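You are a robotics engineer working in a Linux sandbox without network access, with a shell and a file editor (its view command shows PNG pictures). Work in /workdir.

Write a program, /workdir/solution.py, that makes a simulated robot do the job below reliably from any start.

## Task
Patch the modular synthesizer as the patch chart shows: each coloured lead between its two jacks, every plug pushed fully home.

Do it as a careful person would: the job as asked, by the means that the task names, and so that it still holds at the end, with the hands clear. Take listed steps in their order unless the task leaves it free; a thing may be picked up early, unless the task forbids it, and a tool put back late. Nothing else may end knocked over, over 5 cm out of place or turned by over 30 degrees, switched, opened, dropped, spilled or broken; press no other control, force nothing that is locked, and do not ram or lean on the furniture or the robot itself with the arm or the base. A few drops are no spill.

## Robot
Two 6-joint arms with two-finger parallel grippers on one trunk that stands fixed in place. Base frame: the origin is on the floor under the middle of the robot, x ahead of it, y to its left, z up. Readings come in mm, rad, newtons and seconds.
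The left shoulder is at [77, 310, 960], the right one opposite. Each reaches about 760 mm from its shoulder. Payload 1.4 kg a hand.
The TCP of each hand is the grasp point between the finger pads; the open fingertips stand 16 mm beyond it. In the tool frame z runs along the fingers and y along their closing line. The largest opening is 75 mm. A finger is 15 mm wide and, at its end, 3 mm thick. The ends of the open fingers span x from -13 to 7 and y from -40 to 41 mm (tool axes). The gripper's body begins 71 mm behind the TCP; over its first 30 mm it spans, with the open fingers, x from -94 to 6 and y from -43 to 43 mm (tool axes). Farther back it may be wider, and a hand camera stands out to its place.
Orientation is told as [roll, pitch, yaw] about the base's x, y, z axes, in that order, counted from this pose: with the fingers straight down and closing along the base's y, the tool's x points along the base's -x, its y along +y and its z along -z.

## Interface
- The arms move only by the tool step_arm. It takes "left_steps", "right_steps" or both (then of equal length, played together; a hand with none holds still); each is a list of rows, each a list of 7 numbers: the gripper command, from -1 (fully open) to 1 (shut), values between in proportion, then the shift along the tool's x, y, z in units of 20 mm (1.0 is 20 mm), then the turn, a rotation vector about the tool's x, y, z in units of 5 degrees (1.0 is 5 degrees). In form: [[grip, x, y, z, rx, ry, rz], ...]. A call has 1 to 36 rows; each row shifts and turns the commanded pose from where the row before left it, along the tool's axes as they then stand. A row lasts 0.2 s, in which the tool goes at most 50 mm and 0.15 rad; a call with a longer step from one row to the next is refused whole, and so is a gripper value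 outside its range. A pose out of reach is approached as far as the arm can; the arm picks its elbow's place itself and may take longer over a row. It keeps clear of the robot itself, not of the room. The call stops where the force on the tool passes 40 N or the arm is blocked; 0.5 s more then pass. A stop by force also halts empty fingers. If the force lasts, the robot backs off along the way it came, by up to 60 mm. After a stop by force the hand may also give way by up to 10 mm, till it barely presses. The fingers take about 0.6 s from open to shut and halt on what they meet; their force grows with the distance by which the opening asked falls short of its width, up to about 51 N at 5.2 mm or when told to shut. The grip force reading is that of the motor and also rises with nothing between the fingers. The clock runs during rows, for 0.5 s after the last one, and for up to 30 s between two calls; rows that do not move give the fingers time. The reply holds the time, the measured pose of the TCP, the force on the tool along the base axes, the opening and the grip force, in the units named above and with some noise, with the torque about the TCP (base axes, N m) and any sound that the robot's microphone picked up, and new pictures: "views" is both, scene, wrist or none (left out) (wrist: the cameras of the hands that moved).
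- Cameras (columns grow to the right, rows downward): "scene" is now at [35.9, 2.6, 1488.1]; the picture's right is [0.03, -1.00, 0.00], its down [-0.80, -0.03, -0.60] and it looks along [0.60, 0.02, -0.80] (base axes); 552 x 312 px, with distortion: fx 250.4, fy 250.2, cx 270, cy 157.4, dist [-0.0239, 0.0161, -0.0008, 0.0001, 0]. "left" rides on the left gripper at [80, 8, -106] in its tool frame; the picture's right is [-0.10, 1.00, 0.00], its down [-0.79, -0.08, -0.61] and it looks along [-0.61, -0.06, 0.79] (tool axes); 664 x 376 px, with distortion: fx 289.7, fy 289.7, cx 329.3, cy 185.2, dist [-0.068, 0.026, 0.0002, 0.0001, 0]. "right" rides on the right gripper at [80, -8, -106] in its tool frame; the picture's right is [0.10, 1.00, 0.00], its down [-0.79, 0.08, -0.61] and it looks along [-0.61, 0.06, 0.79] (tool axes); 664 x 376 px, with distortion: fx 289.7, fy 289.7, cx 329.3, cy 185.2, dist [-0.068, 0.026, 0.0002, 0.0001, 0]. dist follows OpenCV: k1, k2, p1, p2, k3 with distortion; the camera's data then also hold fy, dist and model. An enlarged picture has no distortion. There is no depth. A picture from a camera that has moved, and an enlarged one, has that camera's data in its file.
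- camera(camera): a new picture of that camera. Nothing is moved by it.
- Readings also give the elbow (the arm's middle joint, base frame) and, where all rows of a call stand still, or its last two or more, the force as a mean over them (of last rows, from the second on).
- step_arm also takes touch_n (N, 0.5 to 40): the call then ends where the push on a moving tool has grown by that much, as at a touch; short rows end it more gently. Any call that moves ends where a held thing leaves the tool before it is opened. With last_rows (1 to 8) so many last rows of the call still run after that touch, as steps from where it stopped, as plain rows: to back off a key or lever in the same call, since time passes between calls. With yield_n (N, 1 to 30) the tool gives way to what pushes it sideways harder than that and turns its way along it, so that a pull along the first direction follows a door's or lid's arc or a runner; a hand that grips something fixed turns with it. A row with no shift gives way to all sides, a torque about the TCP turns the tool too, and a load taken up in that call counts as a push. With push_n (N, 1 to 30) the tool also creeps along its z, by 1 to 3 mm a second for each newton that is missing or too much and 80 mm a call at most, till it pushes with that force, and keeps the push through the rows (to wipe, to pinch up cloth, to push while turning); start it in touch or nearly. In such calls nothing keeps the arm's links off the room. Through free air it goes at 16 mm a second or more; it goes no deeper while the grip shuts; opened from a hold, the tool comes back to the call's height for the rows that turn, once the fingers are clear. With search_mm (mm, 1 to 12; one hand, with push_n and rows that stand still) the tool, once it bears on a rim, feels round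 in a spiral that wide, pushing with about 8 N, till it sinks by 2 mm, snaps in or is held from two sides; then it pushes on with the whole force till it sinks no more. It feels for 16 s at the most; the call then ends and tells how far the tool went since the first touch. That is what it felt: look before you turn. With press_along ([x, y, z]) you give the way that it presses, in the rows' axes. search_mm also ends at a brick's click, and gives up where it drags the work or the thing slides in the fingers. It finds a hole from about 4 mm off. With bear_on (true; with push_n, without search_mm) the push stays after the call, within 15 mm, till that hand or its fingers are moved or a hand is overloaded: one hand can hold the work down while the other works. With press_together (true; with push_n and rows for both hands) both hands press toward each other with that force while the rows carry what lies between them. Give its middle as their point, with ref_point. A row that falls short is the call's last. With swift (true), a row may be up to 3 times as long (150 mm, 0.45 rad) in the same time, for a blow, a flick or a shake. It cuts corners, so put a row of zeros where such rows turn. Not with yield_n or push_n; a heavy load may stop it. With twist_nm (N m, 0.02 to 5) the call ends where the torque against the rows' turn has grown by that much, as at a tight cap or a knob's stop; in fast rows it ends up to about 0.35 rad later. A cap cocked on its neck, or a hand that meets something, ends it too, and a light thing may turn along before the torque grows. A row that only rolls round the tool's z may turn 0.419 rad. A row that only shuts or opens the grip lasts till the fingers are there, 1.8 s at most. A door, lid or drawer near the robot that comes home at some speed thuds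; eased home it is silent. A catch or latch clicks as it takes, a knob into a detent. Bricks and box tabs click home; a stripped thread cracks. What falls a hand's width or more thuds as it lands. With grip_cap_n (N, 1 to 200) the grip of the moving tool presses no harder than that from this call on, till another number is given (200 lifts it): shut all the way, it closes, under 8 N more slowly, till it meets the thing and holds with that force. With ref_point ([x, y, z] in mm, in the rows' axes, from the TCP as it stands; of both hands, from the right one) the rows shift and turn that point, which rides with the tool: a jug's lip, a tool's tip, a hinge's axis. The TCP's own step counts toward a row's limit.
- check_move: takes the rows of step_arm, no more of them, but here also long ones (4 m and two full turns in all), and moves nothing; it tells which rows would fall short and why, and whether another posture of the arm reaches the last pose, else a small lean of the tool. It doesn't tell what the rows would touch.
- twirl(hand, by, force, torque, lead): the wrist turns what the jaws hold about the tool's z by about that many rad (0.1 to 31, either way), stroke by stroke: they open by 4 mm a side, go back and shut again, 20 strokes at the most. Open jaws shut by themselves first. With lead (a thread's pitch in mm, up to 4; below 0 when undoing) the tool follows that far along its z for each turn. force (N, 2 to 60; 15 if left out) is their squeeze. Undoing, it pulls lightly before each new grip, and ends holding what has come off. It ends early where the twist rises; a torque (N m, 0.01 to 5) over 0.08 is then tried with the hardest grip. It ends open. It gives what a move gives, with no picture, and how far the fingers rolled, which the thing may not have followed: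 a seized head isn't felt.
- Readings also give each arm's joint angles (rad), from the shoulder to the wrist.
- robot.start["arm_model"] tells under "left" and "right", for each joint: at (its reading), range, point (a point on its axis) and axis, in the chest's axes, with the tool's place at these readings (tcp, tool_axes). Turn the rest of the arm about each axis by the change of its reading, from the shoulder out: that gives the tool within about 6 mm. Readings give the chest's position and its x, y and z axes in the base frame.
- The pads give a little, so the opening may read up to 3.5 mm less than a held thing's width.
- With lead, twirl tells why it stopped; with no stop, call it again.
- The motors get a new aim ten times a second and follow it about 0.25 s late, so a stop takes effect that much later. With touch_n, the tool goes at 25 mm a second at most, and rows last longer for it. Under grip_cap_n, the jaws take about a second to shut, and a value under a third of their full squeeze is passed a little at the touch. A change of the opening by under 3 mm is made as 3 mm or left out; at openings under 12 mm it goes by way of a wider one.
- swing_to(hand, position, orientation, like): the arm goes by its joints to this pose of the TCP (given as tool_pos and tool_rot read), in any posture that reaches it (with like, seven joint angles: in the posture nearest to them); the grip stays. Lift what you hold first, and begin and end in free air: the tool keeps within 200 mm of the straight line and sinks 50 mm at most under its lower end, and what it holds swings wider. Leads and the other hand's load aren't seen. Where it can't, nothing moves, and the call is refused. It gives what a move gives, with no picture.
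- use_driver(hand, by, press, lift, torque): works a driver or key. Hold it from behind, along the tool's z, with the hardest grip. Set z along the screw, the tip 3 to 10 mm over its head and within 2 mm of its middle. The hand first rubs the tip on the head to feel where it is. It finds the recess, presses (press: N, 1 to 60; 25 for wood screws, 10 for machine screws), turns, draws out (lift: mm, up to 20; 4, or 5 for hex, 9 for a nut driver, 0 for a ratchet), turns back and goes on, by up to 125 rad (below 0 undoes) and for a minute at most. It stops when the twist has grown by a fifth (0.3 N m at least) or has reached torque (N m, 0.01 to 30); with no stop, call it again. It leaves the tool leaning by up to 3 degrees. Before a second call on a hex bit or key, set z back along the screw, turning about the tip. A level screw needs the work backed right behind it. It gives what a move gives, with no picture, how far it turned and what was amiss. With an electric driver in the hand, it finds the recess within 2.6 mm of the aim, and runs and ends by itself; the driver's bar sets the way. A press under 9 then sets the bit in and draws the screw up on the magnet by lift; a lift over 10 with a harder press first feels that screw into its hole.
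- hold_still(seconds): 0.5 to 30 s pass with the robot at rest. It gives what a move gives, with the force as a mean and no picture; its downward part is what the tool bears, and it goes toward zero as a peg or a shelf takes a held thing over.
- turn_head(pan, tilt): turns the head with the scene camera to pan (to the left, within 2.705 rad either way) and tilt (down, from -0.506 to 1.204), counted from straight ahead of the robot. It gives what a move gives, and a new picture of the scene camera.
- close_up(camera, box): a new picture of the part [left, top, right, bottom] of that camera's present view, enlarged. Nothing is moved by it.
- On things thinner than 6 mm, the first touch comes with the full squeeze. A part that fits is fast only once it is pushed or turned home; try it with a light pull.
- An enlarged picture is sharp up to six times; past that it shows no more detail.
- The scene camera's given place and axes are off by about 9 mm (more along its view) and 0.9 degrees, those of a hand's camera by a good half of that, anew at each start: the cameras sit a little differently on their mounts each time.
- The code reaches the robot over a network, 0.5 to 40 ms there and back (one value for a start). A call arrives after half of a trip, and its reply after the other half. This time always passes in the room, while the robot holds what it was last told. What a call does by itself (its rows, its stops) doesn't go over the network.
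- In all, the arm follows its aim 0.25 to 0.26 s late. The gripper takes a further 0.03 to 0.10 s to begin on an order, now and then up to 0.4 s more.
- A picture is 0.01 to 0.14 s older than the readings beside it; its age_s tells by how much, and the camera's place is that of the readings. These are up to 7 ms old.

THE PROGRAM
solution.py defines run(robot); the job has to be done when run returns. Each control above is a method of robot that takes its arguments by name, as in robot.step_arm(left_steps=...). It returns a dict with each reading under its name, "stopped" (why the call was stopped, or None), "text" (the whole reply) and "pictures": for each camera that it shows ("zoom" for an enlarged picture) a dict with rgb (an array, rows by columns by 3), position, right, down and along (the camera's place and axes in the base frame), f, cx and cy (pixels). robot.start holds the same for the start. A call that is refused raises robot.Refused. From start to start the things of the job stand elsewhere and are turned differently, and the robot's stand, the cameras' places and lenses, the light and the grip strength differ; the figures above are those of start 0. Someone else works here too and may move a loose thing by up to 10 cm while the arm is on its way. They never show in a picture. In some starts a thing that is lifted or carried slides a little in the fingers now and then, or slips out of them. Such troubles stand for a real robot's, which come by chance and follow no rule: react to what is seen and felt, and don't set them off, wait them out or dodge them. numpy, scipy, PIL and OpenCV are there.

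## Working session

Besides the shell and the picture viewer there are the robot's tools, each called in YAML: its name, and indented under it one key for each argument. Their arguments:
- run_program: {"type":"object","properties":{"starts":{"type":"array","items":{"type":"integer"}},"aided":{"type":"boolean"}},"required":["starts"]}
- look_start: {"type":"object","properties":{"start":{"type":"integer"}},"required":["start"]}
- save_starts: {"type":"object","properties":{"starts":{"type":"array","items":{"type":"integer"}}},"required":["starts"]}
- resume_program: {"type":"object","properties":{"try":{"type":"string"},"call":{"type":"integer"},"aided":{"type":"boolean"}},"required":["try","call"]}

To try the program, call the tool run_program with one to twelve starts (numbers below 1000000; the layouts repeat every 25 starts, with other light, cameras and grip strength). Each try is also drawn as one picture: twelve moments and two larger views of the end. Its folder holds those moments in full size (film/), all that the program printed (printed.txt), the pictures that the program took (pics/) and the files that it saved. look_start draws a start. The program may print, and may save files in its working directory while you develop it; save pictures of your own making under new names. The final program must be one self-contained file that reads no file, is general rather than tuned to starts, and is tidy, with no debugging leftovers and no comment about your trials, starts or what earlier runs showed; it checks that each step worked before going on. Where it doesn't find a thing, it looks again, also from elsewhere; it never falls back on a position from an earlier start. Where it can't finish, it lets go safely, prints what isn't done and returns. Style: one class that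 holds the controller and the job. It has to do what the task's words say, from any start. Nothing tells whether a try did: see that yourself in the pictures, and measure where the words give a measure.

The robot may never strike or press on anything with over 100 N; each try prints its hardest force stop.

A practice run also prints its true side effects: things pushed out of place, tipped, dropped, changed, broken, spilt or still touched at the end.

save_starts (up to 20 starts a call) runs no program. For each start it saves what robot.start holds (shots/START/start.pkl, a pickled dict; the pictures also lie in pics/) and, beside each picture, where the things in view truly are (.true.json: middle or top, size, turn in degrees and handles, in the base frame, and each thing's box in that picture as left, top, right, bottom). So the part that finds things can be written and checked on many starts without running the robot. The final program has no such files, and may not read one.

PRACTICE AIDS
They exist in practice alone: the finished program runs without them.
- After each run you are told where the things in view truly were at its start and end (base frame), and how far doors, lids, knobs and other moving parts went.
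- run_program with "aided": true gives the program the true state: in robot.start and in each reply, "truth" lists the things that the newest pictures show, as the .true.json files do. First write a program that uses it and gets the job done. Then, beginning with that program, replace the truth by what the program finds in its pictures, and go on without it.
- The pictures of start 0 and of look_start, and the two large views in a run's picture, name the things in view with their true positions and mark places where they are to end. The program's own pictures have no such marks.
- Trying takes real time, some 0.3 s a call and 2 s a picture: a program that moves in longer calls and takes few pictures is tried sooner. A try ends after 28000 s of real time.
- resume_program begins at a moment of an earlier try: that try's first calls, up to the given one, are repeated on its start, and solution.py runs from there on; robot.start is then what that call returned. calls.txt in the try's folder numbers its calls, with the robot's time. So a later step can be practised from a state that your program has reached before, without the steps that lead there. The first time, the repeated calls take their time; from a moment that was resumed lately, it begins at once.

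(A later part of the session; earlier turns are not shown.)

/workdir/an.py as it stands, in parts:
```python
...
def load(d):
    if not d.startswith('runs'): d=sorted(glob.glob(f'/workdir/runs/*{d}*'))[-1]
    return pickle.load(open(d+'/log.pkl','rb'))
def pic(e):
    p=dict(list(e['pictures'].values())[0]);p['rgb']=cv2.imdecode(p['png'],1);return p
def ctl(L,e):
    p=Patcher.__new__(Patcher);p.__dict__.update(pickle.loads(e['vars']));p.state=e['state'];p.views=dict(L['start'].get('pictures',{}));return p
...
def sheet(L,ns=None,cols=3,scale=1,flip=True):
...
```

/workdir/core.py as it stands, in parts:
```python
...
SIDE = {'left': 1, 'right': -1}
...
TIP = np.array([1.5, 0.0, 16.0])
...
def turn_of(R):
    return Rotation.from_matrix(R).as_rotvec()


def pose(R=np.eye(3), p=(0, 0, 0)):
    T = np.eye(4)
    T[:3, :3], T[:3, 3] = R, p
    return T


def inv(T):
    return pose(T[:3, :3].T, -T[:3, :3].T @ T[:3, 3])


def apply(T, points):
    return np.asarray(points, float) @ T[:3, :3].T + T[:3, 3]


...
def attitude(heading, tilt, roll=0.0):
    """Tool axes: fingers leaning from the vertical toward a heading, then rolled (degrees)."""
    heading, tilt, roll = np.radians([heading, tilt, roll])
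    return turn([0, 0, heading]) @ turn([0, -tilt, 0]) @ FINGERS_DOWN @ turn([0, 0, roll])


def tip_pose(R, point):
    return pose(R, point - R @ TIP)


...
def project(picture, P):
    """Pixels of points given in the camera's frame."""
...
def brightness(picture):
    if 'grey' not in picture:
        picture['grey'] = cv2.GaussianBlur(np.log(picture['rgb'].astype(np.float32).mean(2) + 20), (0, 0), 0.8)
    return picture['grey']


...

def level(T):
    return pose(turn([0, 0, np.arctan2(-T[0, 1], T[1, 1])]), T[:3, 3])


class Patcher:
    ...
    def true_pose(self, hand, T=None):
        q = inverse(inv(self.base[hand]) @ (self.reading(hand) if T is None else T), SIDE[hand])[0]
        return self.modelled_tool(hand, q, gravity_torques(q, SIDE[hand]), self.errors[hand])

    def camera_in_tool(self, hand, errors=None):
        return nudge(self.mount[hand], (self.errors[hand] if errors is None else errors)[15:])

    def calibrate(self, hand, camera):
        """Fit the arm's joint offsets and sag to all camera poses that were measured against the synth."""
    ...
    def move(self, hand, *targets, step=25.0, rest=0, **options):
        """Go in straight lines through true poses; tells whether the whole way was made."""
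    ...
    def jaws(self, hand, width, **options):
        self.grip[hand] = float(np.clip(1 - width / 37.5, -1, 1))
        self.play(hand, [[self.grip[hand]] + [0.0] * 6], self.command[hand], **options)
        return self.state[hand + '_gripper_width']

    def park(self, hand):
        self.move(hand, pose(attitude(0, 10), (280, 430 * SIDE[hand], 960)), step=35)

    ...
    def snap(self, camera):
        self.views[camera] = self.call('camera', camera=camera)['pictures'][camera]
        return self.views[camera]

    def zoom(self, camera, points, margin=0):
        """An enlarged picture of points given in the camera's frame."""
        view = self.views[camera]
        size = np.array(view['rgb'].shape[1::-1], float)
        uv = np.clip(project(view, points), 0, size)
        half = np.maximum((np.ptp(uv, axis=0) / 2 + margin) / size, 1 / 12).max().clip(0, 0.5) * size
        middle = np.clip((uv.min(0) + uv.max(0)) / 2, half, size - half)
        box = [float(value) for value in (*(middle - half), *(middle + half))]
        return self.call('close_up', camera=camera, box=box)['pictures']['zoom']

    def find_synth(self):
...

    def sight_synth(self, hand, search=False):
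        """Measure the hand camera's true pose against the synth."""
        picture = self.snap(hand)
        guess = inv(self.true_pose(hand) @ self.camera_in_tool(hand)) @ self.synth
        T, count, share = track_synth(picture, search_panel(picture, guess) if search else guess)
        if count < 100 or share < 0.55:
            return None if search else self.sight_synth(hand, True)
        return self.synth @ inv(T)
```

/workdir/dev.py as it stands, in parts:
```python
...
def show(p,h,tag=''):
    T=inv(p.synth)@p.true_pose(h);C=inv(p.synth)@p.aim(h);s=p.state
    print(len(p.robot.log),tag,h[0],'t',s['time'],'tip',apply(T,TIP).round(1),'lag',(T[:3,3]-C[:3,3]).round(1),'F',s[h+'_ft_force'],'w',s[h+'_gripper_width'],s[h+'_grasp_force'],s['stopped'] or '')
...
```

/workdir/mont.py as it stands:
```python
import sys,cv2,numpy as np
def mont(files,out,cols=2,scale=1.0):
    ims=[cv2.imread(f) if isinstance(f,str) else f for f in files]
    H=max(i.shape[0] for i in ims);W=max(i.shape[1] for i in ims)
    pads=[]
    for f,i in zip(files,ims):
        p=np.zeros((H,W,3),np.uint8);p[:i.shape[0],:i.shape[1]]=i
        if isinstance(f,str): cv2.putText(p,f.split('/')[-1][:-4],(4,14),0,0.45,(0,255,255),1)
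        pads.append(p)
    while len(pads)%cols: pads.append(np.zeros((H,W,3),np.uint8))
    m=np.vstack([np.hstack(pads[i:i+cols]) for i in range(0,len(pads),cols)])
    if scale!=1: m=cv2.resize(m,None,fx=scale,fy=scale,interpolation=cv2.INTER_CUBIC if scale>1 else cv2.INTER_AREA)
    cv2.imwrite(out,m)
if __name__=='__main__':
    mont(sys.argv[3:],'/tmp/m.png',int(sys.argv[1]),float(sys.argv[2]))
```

View /tmp/m.png

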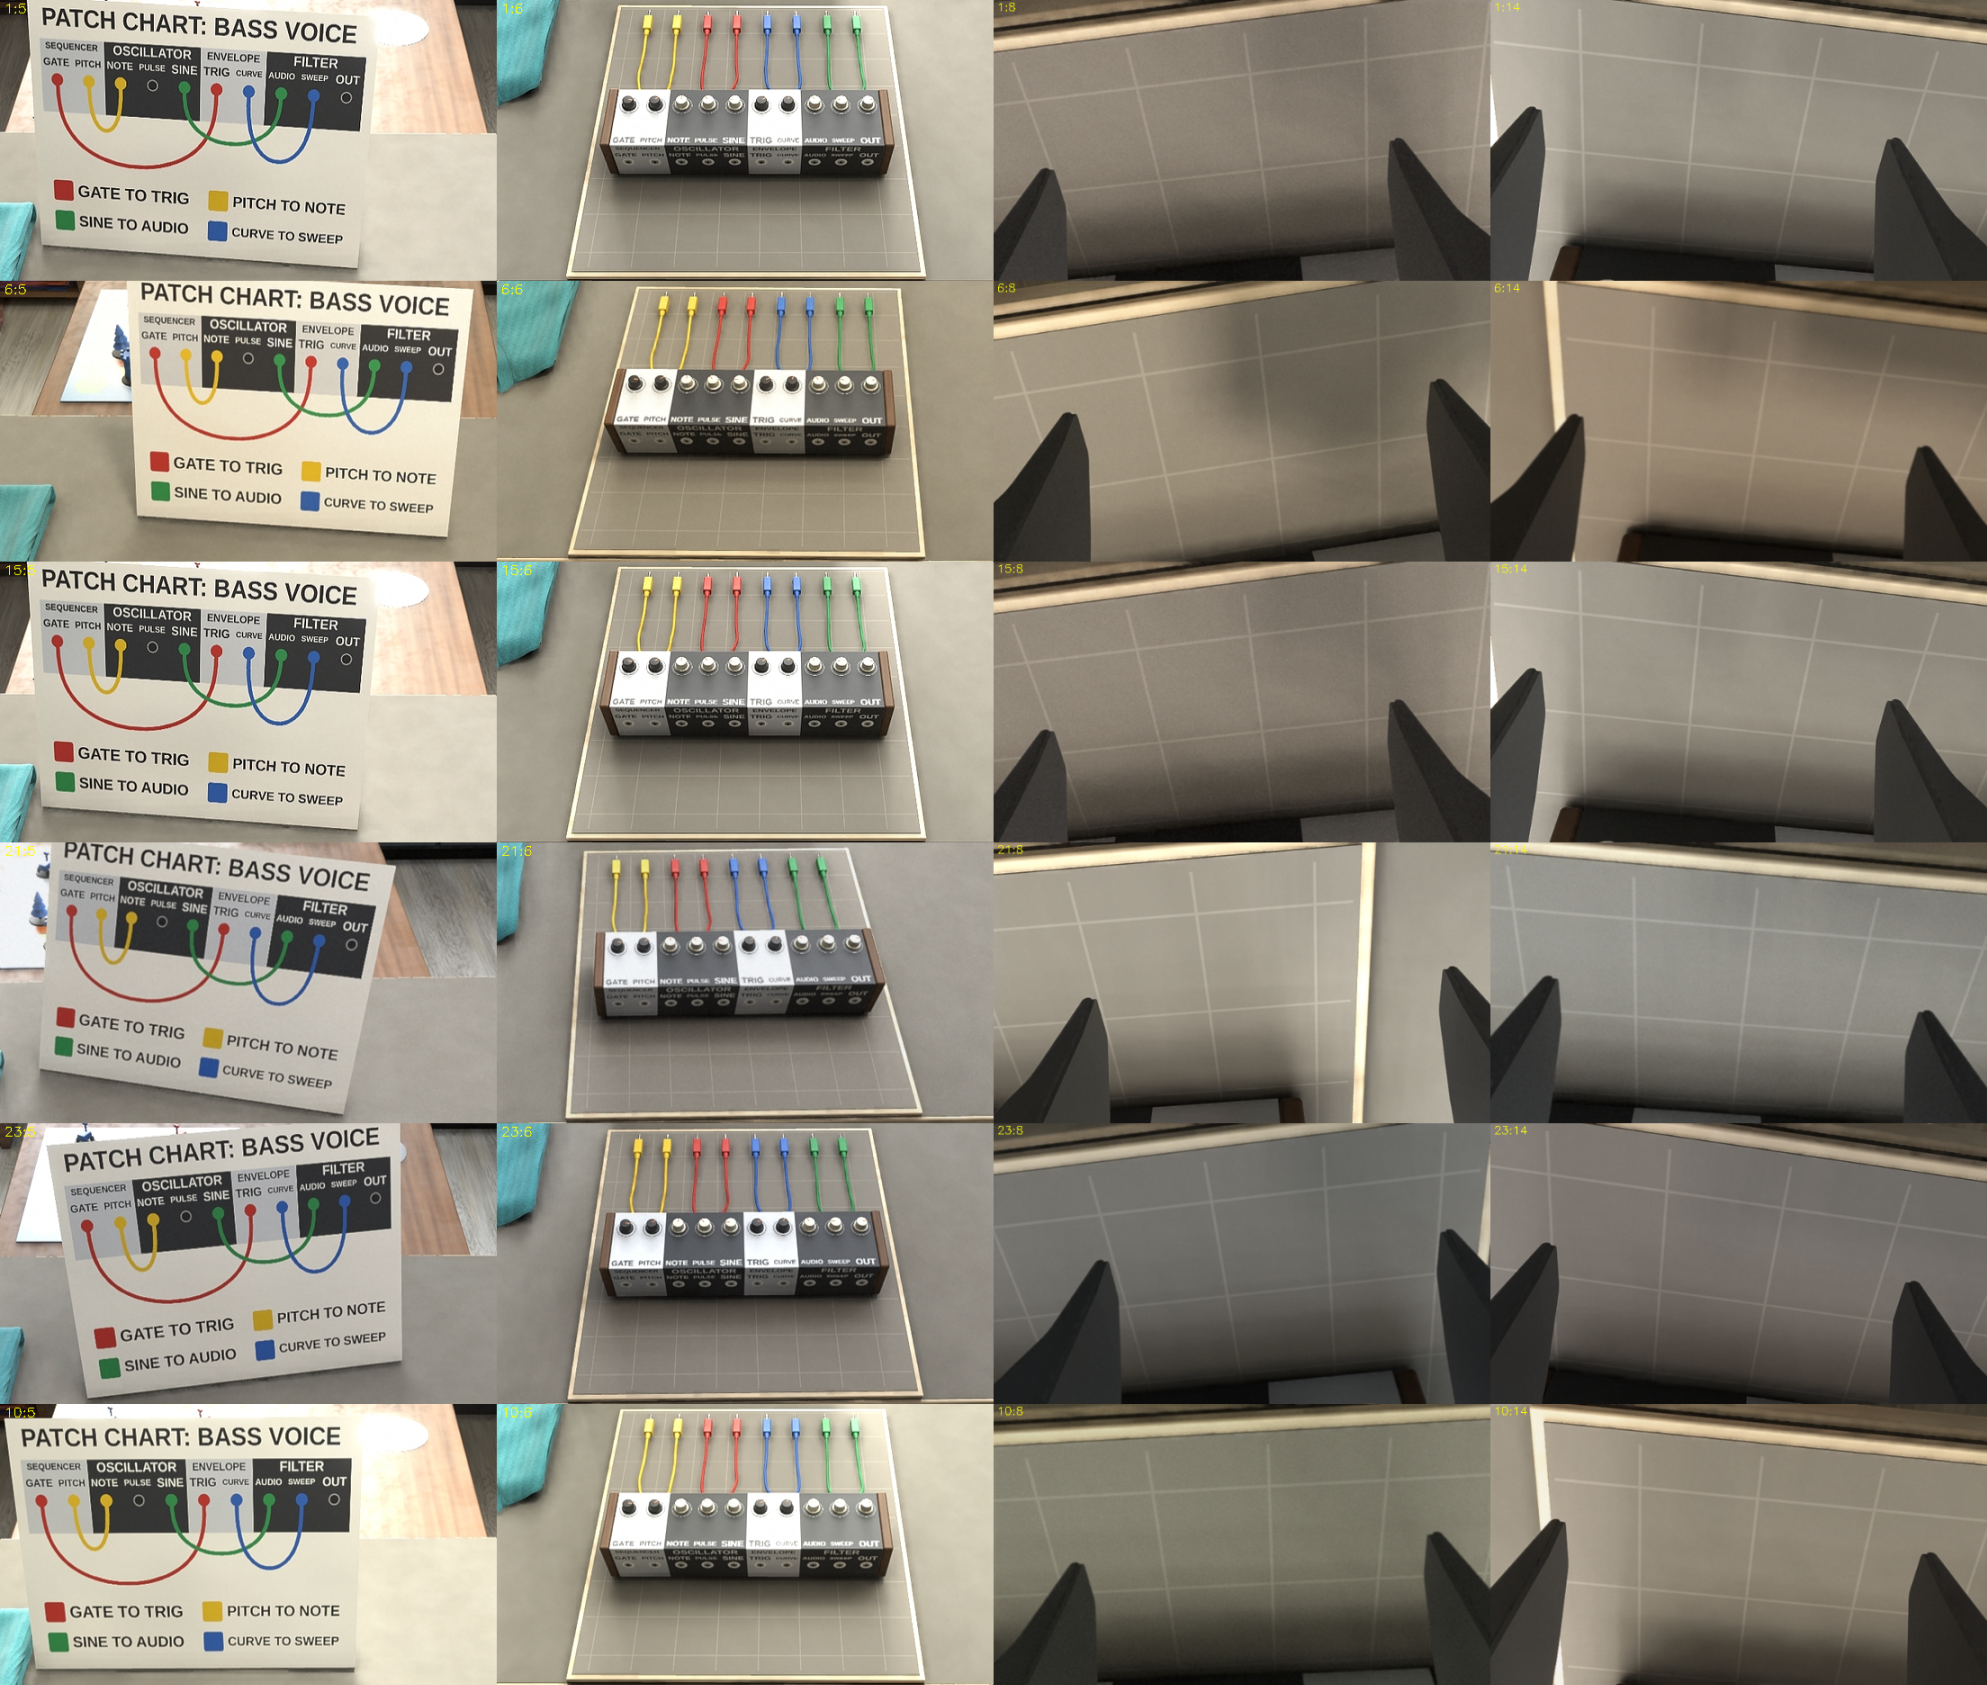

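```bash
cd /workdir; python3 - <<'EOF'
s=open('core.py').read()
s=s.replace('''def level(T):''','''def find_fingertip(picture, expected):
    """Pixel of the dark, pointed fingertip near a point given in the camera's frame."""
    image, mm = brightness(picture), picture['f'] / expected[2]
    u, v = project(picture, expected)
    half = int(9 * mm)
    a, b = np.meshgrid(*[np.arange(-half, half + 1) / mm] * 2)
    inside = (b > 0) & (np.abs(a) < 1.2 + 0.15 * b)
    outside = (b < 0) | (np.abs(a) > 2.5 + 0.7 * b)
    near = np.hypot(a, b) < 9
    kernel = (outside & near) / (outside & near).sum() - (inside & near) / (inside & near).sum()
    score = cv2.filter2D(image, -1, kernel.astype(np.float32), borderType=cv2.BORDER_REPLICATE)
    columns, rows = np.meshgrid(np.arange(image.shape[1]), np.arange(image.shape[0]))
    _, contrast, _, (u, v) = cv2.minMaxLoc(np.where(np.hypot(columns - u, rows - v) < 20 * mm, score, 0))
    window = np.hypot(columns - u, rows - v) < 5 * mm
    dark = window & (image < np.mean(np.percentile(image[window], [8, 70])))
    if contrast < 0.15 or not dark.any():
        return None
    top = np.percentile(rows[dark], 1)
    return np.array([columns[dark & (rows < top + 0.8 * mm)].mean(), top])


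def level(T):''')
s=s.replace('''    def sight_synth(''','''    def find_fingertips(self, hand):
        """Correct the hand camera's place on the hand by where it sees the open fingertips."""
        half = self.state[hand + '_gripper_width'] / 2 + 1.2
        tips = apply(inv(self.mount[hand]), [(7, -half, 16), (7, half, 16)])
        picture = self.zoom(hand, tips, 40)
        found = [find_fingertip(picture, tip) for tip in tips]
        if any(pixel is None for pixel in found):
            return False
        fit = least_squares(lambda x: (project(picture, tips - x) - found).ravel(), np.zeros(3))
        if np.abs(fit.fun).max() > 6 or np.linalg.norm(fit.x) > 25:
            return False
        self.mount[hand] = self.mount[hand] @ pose(p=fit.x)
        return True

    def sight_synth(''')
open('core.py','w').write(s)
exec(open('an.py').read())
for s in (1,6,15,21,23,10):
    L=load(f'007_start{s}')
    for e in L['log']:
        h=e['kw'].get('camera')
        if e['name']=='close_up' and h!='scene':
            p=ctl(L,e);pc=pic(e);tips=apply(inv(p.mount[h]), [(7, -38.7, 16), (7, 38.7, 16)])
            f=[find_fingertip(pc,t) for t in tips];fit = least_squares(lambda x: (project(pc, tips - x) - f).ravel(), np.zeros(3));print(s,h,f,fit.x,fit.fun)
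EOF
cat > e5.py <<'EOF'
def setup(p,hands):
    for h in SIDE: p.park(h)
    print(p.find_synth(),p.synth[:3,3],np.degrees(turn_of(p.synth[:3,:3])))
    S=p.synth
    for h in hands:
        sd=SIDE[h]
        p.move(h,pose(attitude(0,0),(300,S[1,3]*.5+sd*90,900)),step=35,rest=1)
        print(p.find_fingertips(h))
        p.jaws(h,0)
        for i,(hd,tilt,x,y,z) in enumerate([(0,25,-80,60,150),(0,30,-50,-30,70),(35,28,40,110,150),(0,30,-60,150,80)]):
            p.move(h,pose(attitude(-sd*hd,tilt),S[:3,3]*[1,.5,1]+(x,sd*y,z)),rest=1)
            C=p.sight_synth(h,i==0)
            if C is not None:
                D=inv(p.true_pose(h))@C@inv(p.camera_in_tool(h));print(h,D[:3,3],np.degrees(turn_of(D[:3,:3])))
                p.calibrate(h,C)
        print(np.degrees(p.errors[h][:6]),p.errors[h][12:15],p.errors[h][18:])
        p.park(h)
def W(p,hd,tilt,roll,x,y,z): return p.synth@tip_pose(attitude(hd,tilt,roll),np.array([x,y,z],float))
def look(p,other='left',pts=None):
    p.zoom('scene',apply(inv(p.head)@p.synth,[(x,y,0) for x in (-140,310) for y in (-350,220)]))
    if other: p.snap(other)
def job(p):
    setup(p,['right'])
    h='right'
    p.move('left',pose(attitude(-80,30),(400,130,960)))
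    p.jaws(h,24)
    p.move(h,W(p,15,25,0,100,-157,150),W(p,15,25,0,170,-157,40),rest=1);show(p,h)
    p.snap(h)
    p.move(h,W(p,15,25,0,170,-157,12),rest=1);show(p,h)
    p.zoom(h,apply(inv(p.mount[h]),[TIP]),60)
    for z in (8,4,1,-2,-5,-8):
        p.move(h,W(p,15,25,0,170,-157,z),rest=2);show(p,h,f'z{z}')
    p.move(h,W(p,15,25,0,170,-157,-2),rest=2);show(p,h)
    p.zoom(h,apply(inv(p.mount[h]),[TIP]),60)
    p.jaws(h,0,grip_cap_n=20);show(p,h)
    p.zoom(h,apply(inv(p.mount[h]),[TIP]),60)
    p.move(h,W(p,15,25,0,170,-157,60),step=15,rest=1);show(p,h);p.snap(h);look(p)
    p.move(h,W(p,15,35,0,140,-200,200),step=15,rest=1);show(p,h);p.snap(h);look(p)
    p.move(h,W(p,15,35,0,50,-270,260),W(p,0,30,0,-40,-300,260),step=15,rest=1);show(p,h);p.snap(h);look(p)
EOF
cat core.py dev.py e5.py > solution.py
```

```text
1 left [array([ 70.32, 227.  ]), array([540.24, 186.  ])] [ 4.36 -2.68 -0.63] [-0.07 -0.85  0.07  0.82]
1 right [array([ 55.61, 144.  ]), array([539.65, 186.  ])] [5.43 3.56 2.97] [-0.    0.02  0.   -0.02]
6 left [array([100.37, 178.  ]), array([595.84, 133.  ])] [-2.48  4.55  6.51] [-0.07 -0.81  0.07  0.79]
6 right [array([112.54, 180.  ]), array([580.08, 223.  ])] [-2.35 -1.78 -1.44] [-0.15  1.76  0.15 -1.82]
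15 left [array([ 70.32, 227.  ]), array([540.24, 186.  ])] [ 4.36 -2.68 -0.63] [-0.07 -0.85  0.07  0.82]
15 right [array([ 55.61, 144.  ]), array([539.65, 186.  ])] [5.43 3.56 2.97] [-0.    0.02  0.   -0.02]
21 left [array([127.06, 210.  ]), array([611.9, 168. ])] [-5.97 -0.27  3.37] [-0.05 -0.56  0.05  0.54]
21 right [array([ 77.31, 180.  ]), array([581.72, 227.  ])] [ 0.3  -3.2   8.79] [-0.21  2.54  0.22 -2.63]
23 left [array([143.68, 185.  ]), array([608.28, 144.  ])] [-7.31  4.53 -2.99] [-0.06 -0.73  0.06  0.7 ]
23 right [array([ 75.3, 162. ]), array([564.05, 213.  ])] [ 1.89 -0.21  4.6 ] [-0.37  4.31  0.39 -4.47]
10 left [array([110.37, 214.  ]), array([591.31, 173.  ])] [-2.99 -0.87  2.06] [-0.02 -0.28  0.02  0.27]
10 right [array([ 87.69, 156.  ]), array([586.5, 200. ])] [-0.79  0.9   7.42] [-0.05  0.55  0.05 -0.57]
```

run_program:
  starts: [0]

```text
start 0: the program ran to its end; ended at 49 s after 44 calls; force stops 0; side effects: patch green is still touched; picture: runs/008_start0/film.png
truly, at the start (base frame, mm): red patch lead middle [625.0, 25.0, 752.0]; patch plug middle [710.0, 47.0, 755.0], turned -90.0 degrees; patch plug middle [710.0, 3.0, 755.0], turned -90.0 degrees; yellow patch lead middle [625.0, 115.0, 752.0]; patch plug middle [710.0, 137.0, 755.0], turned -90.0 degrees; patch plug middle [710.0, 93.0, 755.0], turned -90.0 degrees; green patch lead middle [625.0, -155.0, 752.0]; patch plug middle [710.0, -133.0, 755.0], turned -90.0 degrees; patch plug middle [710.0, -177.0, 755.0], turned -90.0 degrees; blue patch lead middle [625.0, -65.0, 752.0]; patch plug middle [710.0, -43.0, 755.0], turned -90.0 degrees; patch plug middle [710.0, -87.0, 755.0], turned -90.0 degrees; modular synthesizer middle [492.0, -20.0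, 791.0], turned -90.0 degrees; synthesizer work board middle [535.0, -20.0, 744.0], turned -90.0 degrees
truly, at the end (base frame, mm): red patch lead middle [625.0, 25.0, 752.0]; patch plug middle [710.0, 47.0, 755.0], turned -90.0 degrees; patch plug middle [710.0, 3.0, 755.0], turned -90.0 degrees; yellow patch lead middle [625.0, 115.0, 752.0]; patch plug middle [710.0, 137.0, 755.0], turned -90.0 degrees; patch plug middle [711.0, 93.0, 755.0], turned -90.0 degrees; green patch lead middle [404.0, -318.0, 957.0]; patch plug middle [424.0, -312.0, 842.0], turned 2.0 degrees; patch plug middle [473.0, -317.0, 940.0], turned 0.0 degrees; blue patch lead middle [625.0, -65.0, 752.0]; patch plug middle [710.0, -43.0, 755.0], turned -90.0 degrees; patch plug middle [710.0, -87.0, 755.0], turned -90.0 degrees; modular synthesizer middle [492.0, -20.0, 791.0], turned -90.0 degrees; synthesizer work board middle [535.0, -20.0, 744.0], turned -90.0 degrees
True [449.68 -17.87 744.72] [0.   0.   0.45]
True
right [ 3.21 13.53 -3.2 ] [-3.33 -2.78 -0.98]
right [ 0.68 -1.34  1.91] [ 0.15  0.37 -0.03]
right [ 2.07 -0.53  1.34] [ 0.75 -0.1  -0.61]
right [ 0.21 -0.64 -0.43] [0.09 0.12 0.01]
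[ 0.1  -0.87  0.22 -4.65 -0.73 -1.99] [-15.44   1.6   -2.42] [0.3  0.07 0.16]
19  r t 28.6 tip [ 163.3 -157.2   34.9] lag [-6.2  0.1 -4.9] F [9.7, 2.2, 0.4] w 23.9 0.1 
21  r t 29.8 tip [ 170.7 -155.7   15.6] lag [0.8 1.4 3.6] F [-8.5, -0.8, 1.6] w 23.9 0.1 
23 z8 r t 31.0 tip [ 171.8 -155.3   15.2] lag [1.7 1.7 7.2] F [-1.8, -0.5, 0.8] w 23.9 0.1 
24 z4 r t 32.2 tip [ 171.5 -155.5   11.3] lag [1.5 1.5 7.3] F [-1.7, 0.3, 0.5] w 23.9 0.1 
25 z1 r t 33.3 tip [ 171.  -156.1    6.9] lag [1.  1.  5.9] F [0.0, 0.4, 0.7] w 23.9 0.1 
26 z-2 r t 34.5 tip [ 171.4 -155.7    3.4] lag [1.4 1.4 5.4] F [-1.1, -0.1, 1.1] w 23.9 0.0 
27 z-5 r t 35.6 tip [ 172.  -156.2    1.6] lag [1.9 0.9 6.6] F [0.2, 0.5, 0.7] w 23.9 0.0 
28 z-8 r t 36.7 tip [ 171.6 -156.1    0.4] lag [1.5 1.  8.4] F [-1.4, -0.6, 0.6] w 23.9 0.0 
29  r t 37.9 tip [ 171.7 -155.9    0.4] lag [1.6 1.2 2.4] F [-1.9, 0.6, -0.3] w 23.9 0.1 
31  r t 39.8 tip [ 170.9 -156.     0.6] lag [0.8 1.  2.6] F [8.8, 2.2, 0.0] w 1.5 51.1 
33  r t 41.6 tip [ 160.  -158.6   36.8] lag [ -9.2  -1.4 -22.9] F [11.6, 2.7, -1.9] w 2.8 21.8 
37  r t 44.5 tip [ 137.  -199.4  187. ] lag [ -2.6   0.7 -12.8] F [-4.3, -0.3, -3.6] w 2.8 21.1 
41  r t 48.6 tip [ -37.2 -299.6  258.9] lag [ 2.8  0.3 -1.2] F [6.1, -0.1, 2.6] w 2.8 21.1
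```

```bash
cd /workdir; d=$(ls -d runs/* | tail -1); head -8 $d/printed.txt; python3 - <<'EOF'
exec(open('an.py').read())
L=load('008');ns=[e['n'] for e in L['log'] if 'pictures' in e][-13:];ns.pop(2)
sheet(L,ns,3)
EOF
```

```text
True [449.68 -17.87 744.72] [0.   0.   0.45]
True
right [ 3.21 13.53 -3.2 ] [-3.33 -2.78 -0.98]
right [ 0.68 -1.34  1.91] [ 0.15  0.37 -0.03]
right [ 2.07 -0.53  1.34] [ 0.75 -0.1  -0.61]
right [ 0.21 -0.64 -0.43] [0.09 0.12 0.01]
[ 0.1  -0.87  0.22 -4.65 -0.73 -1.99] [-15.44   1.6   -2.42] [0.3  0.07 0.16]
19  r t 28.6 tip [ 163.3 -157.2   34.9] lag [-6.2  0.1 -4.9] F [9.7, 2.2, 0.4] w 23.9 0.1 
```

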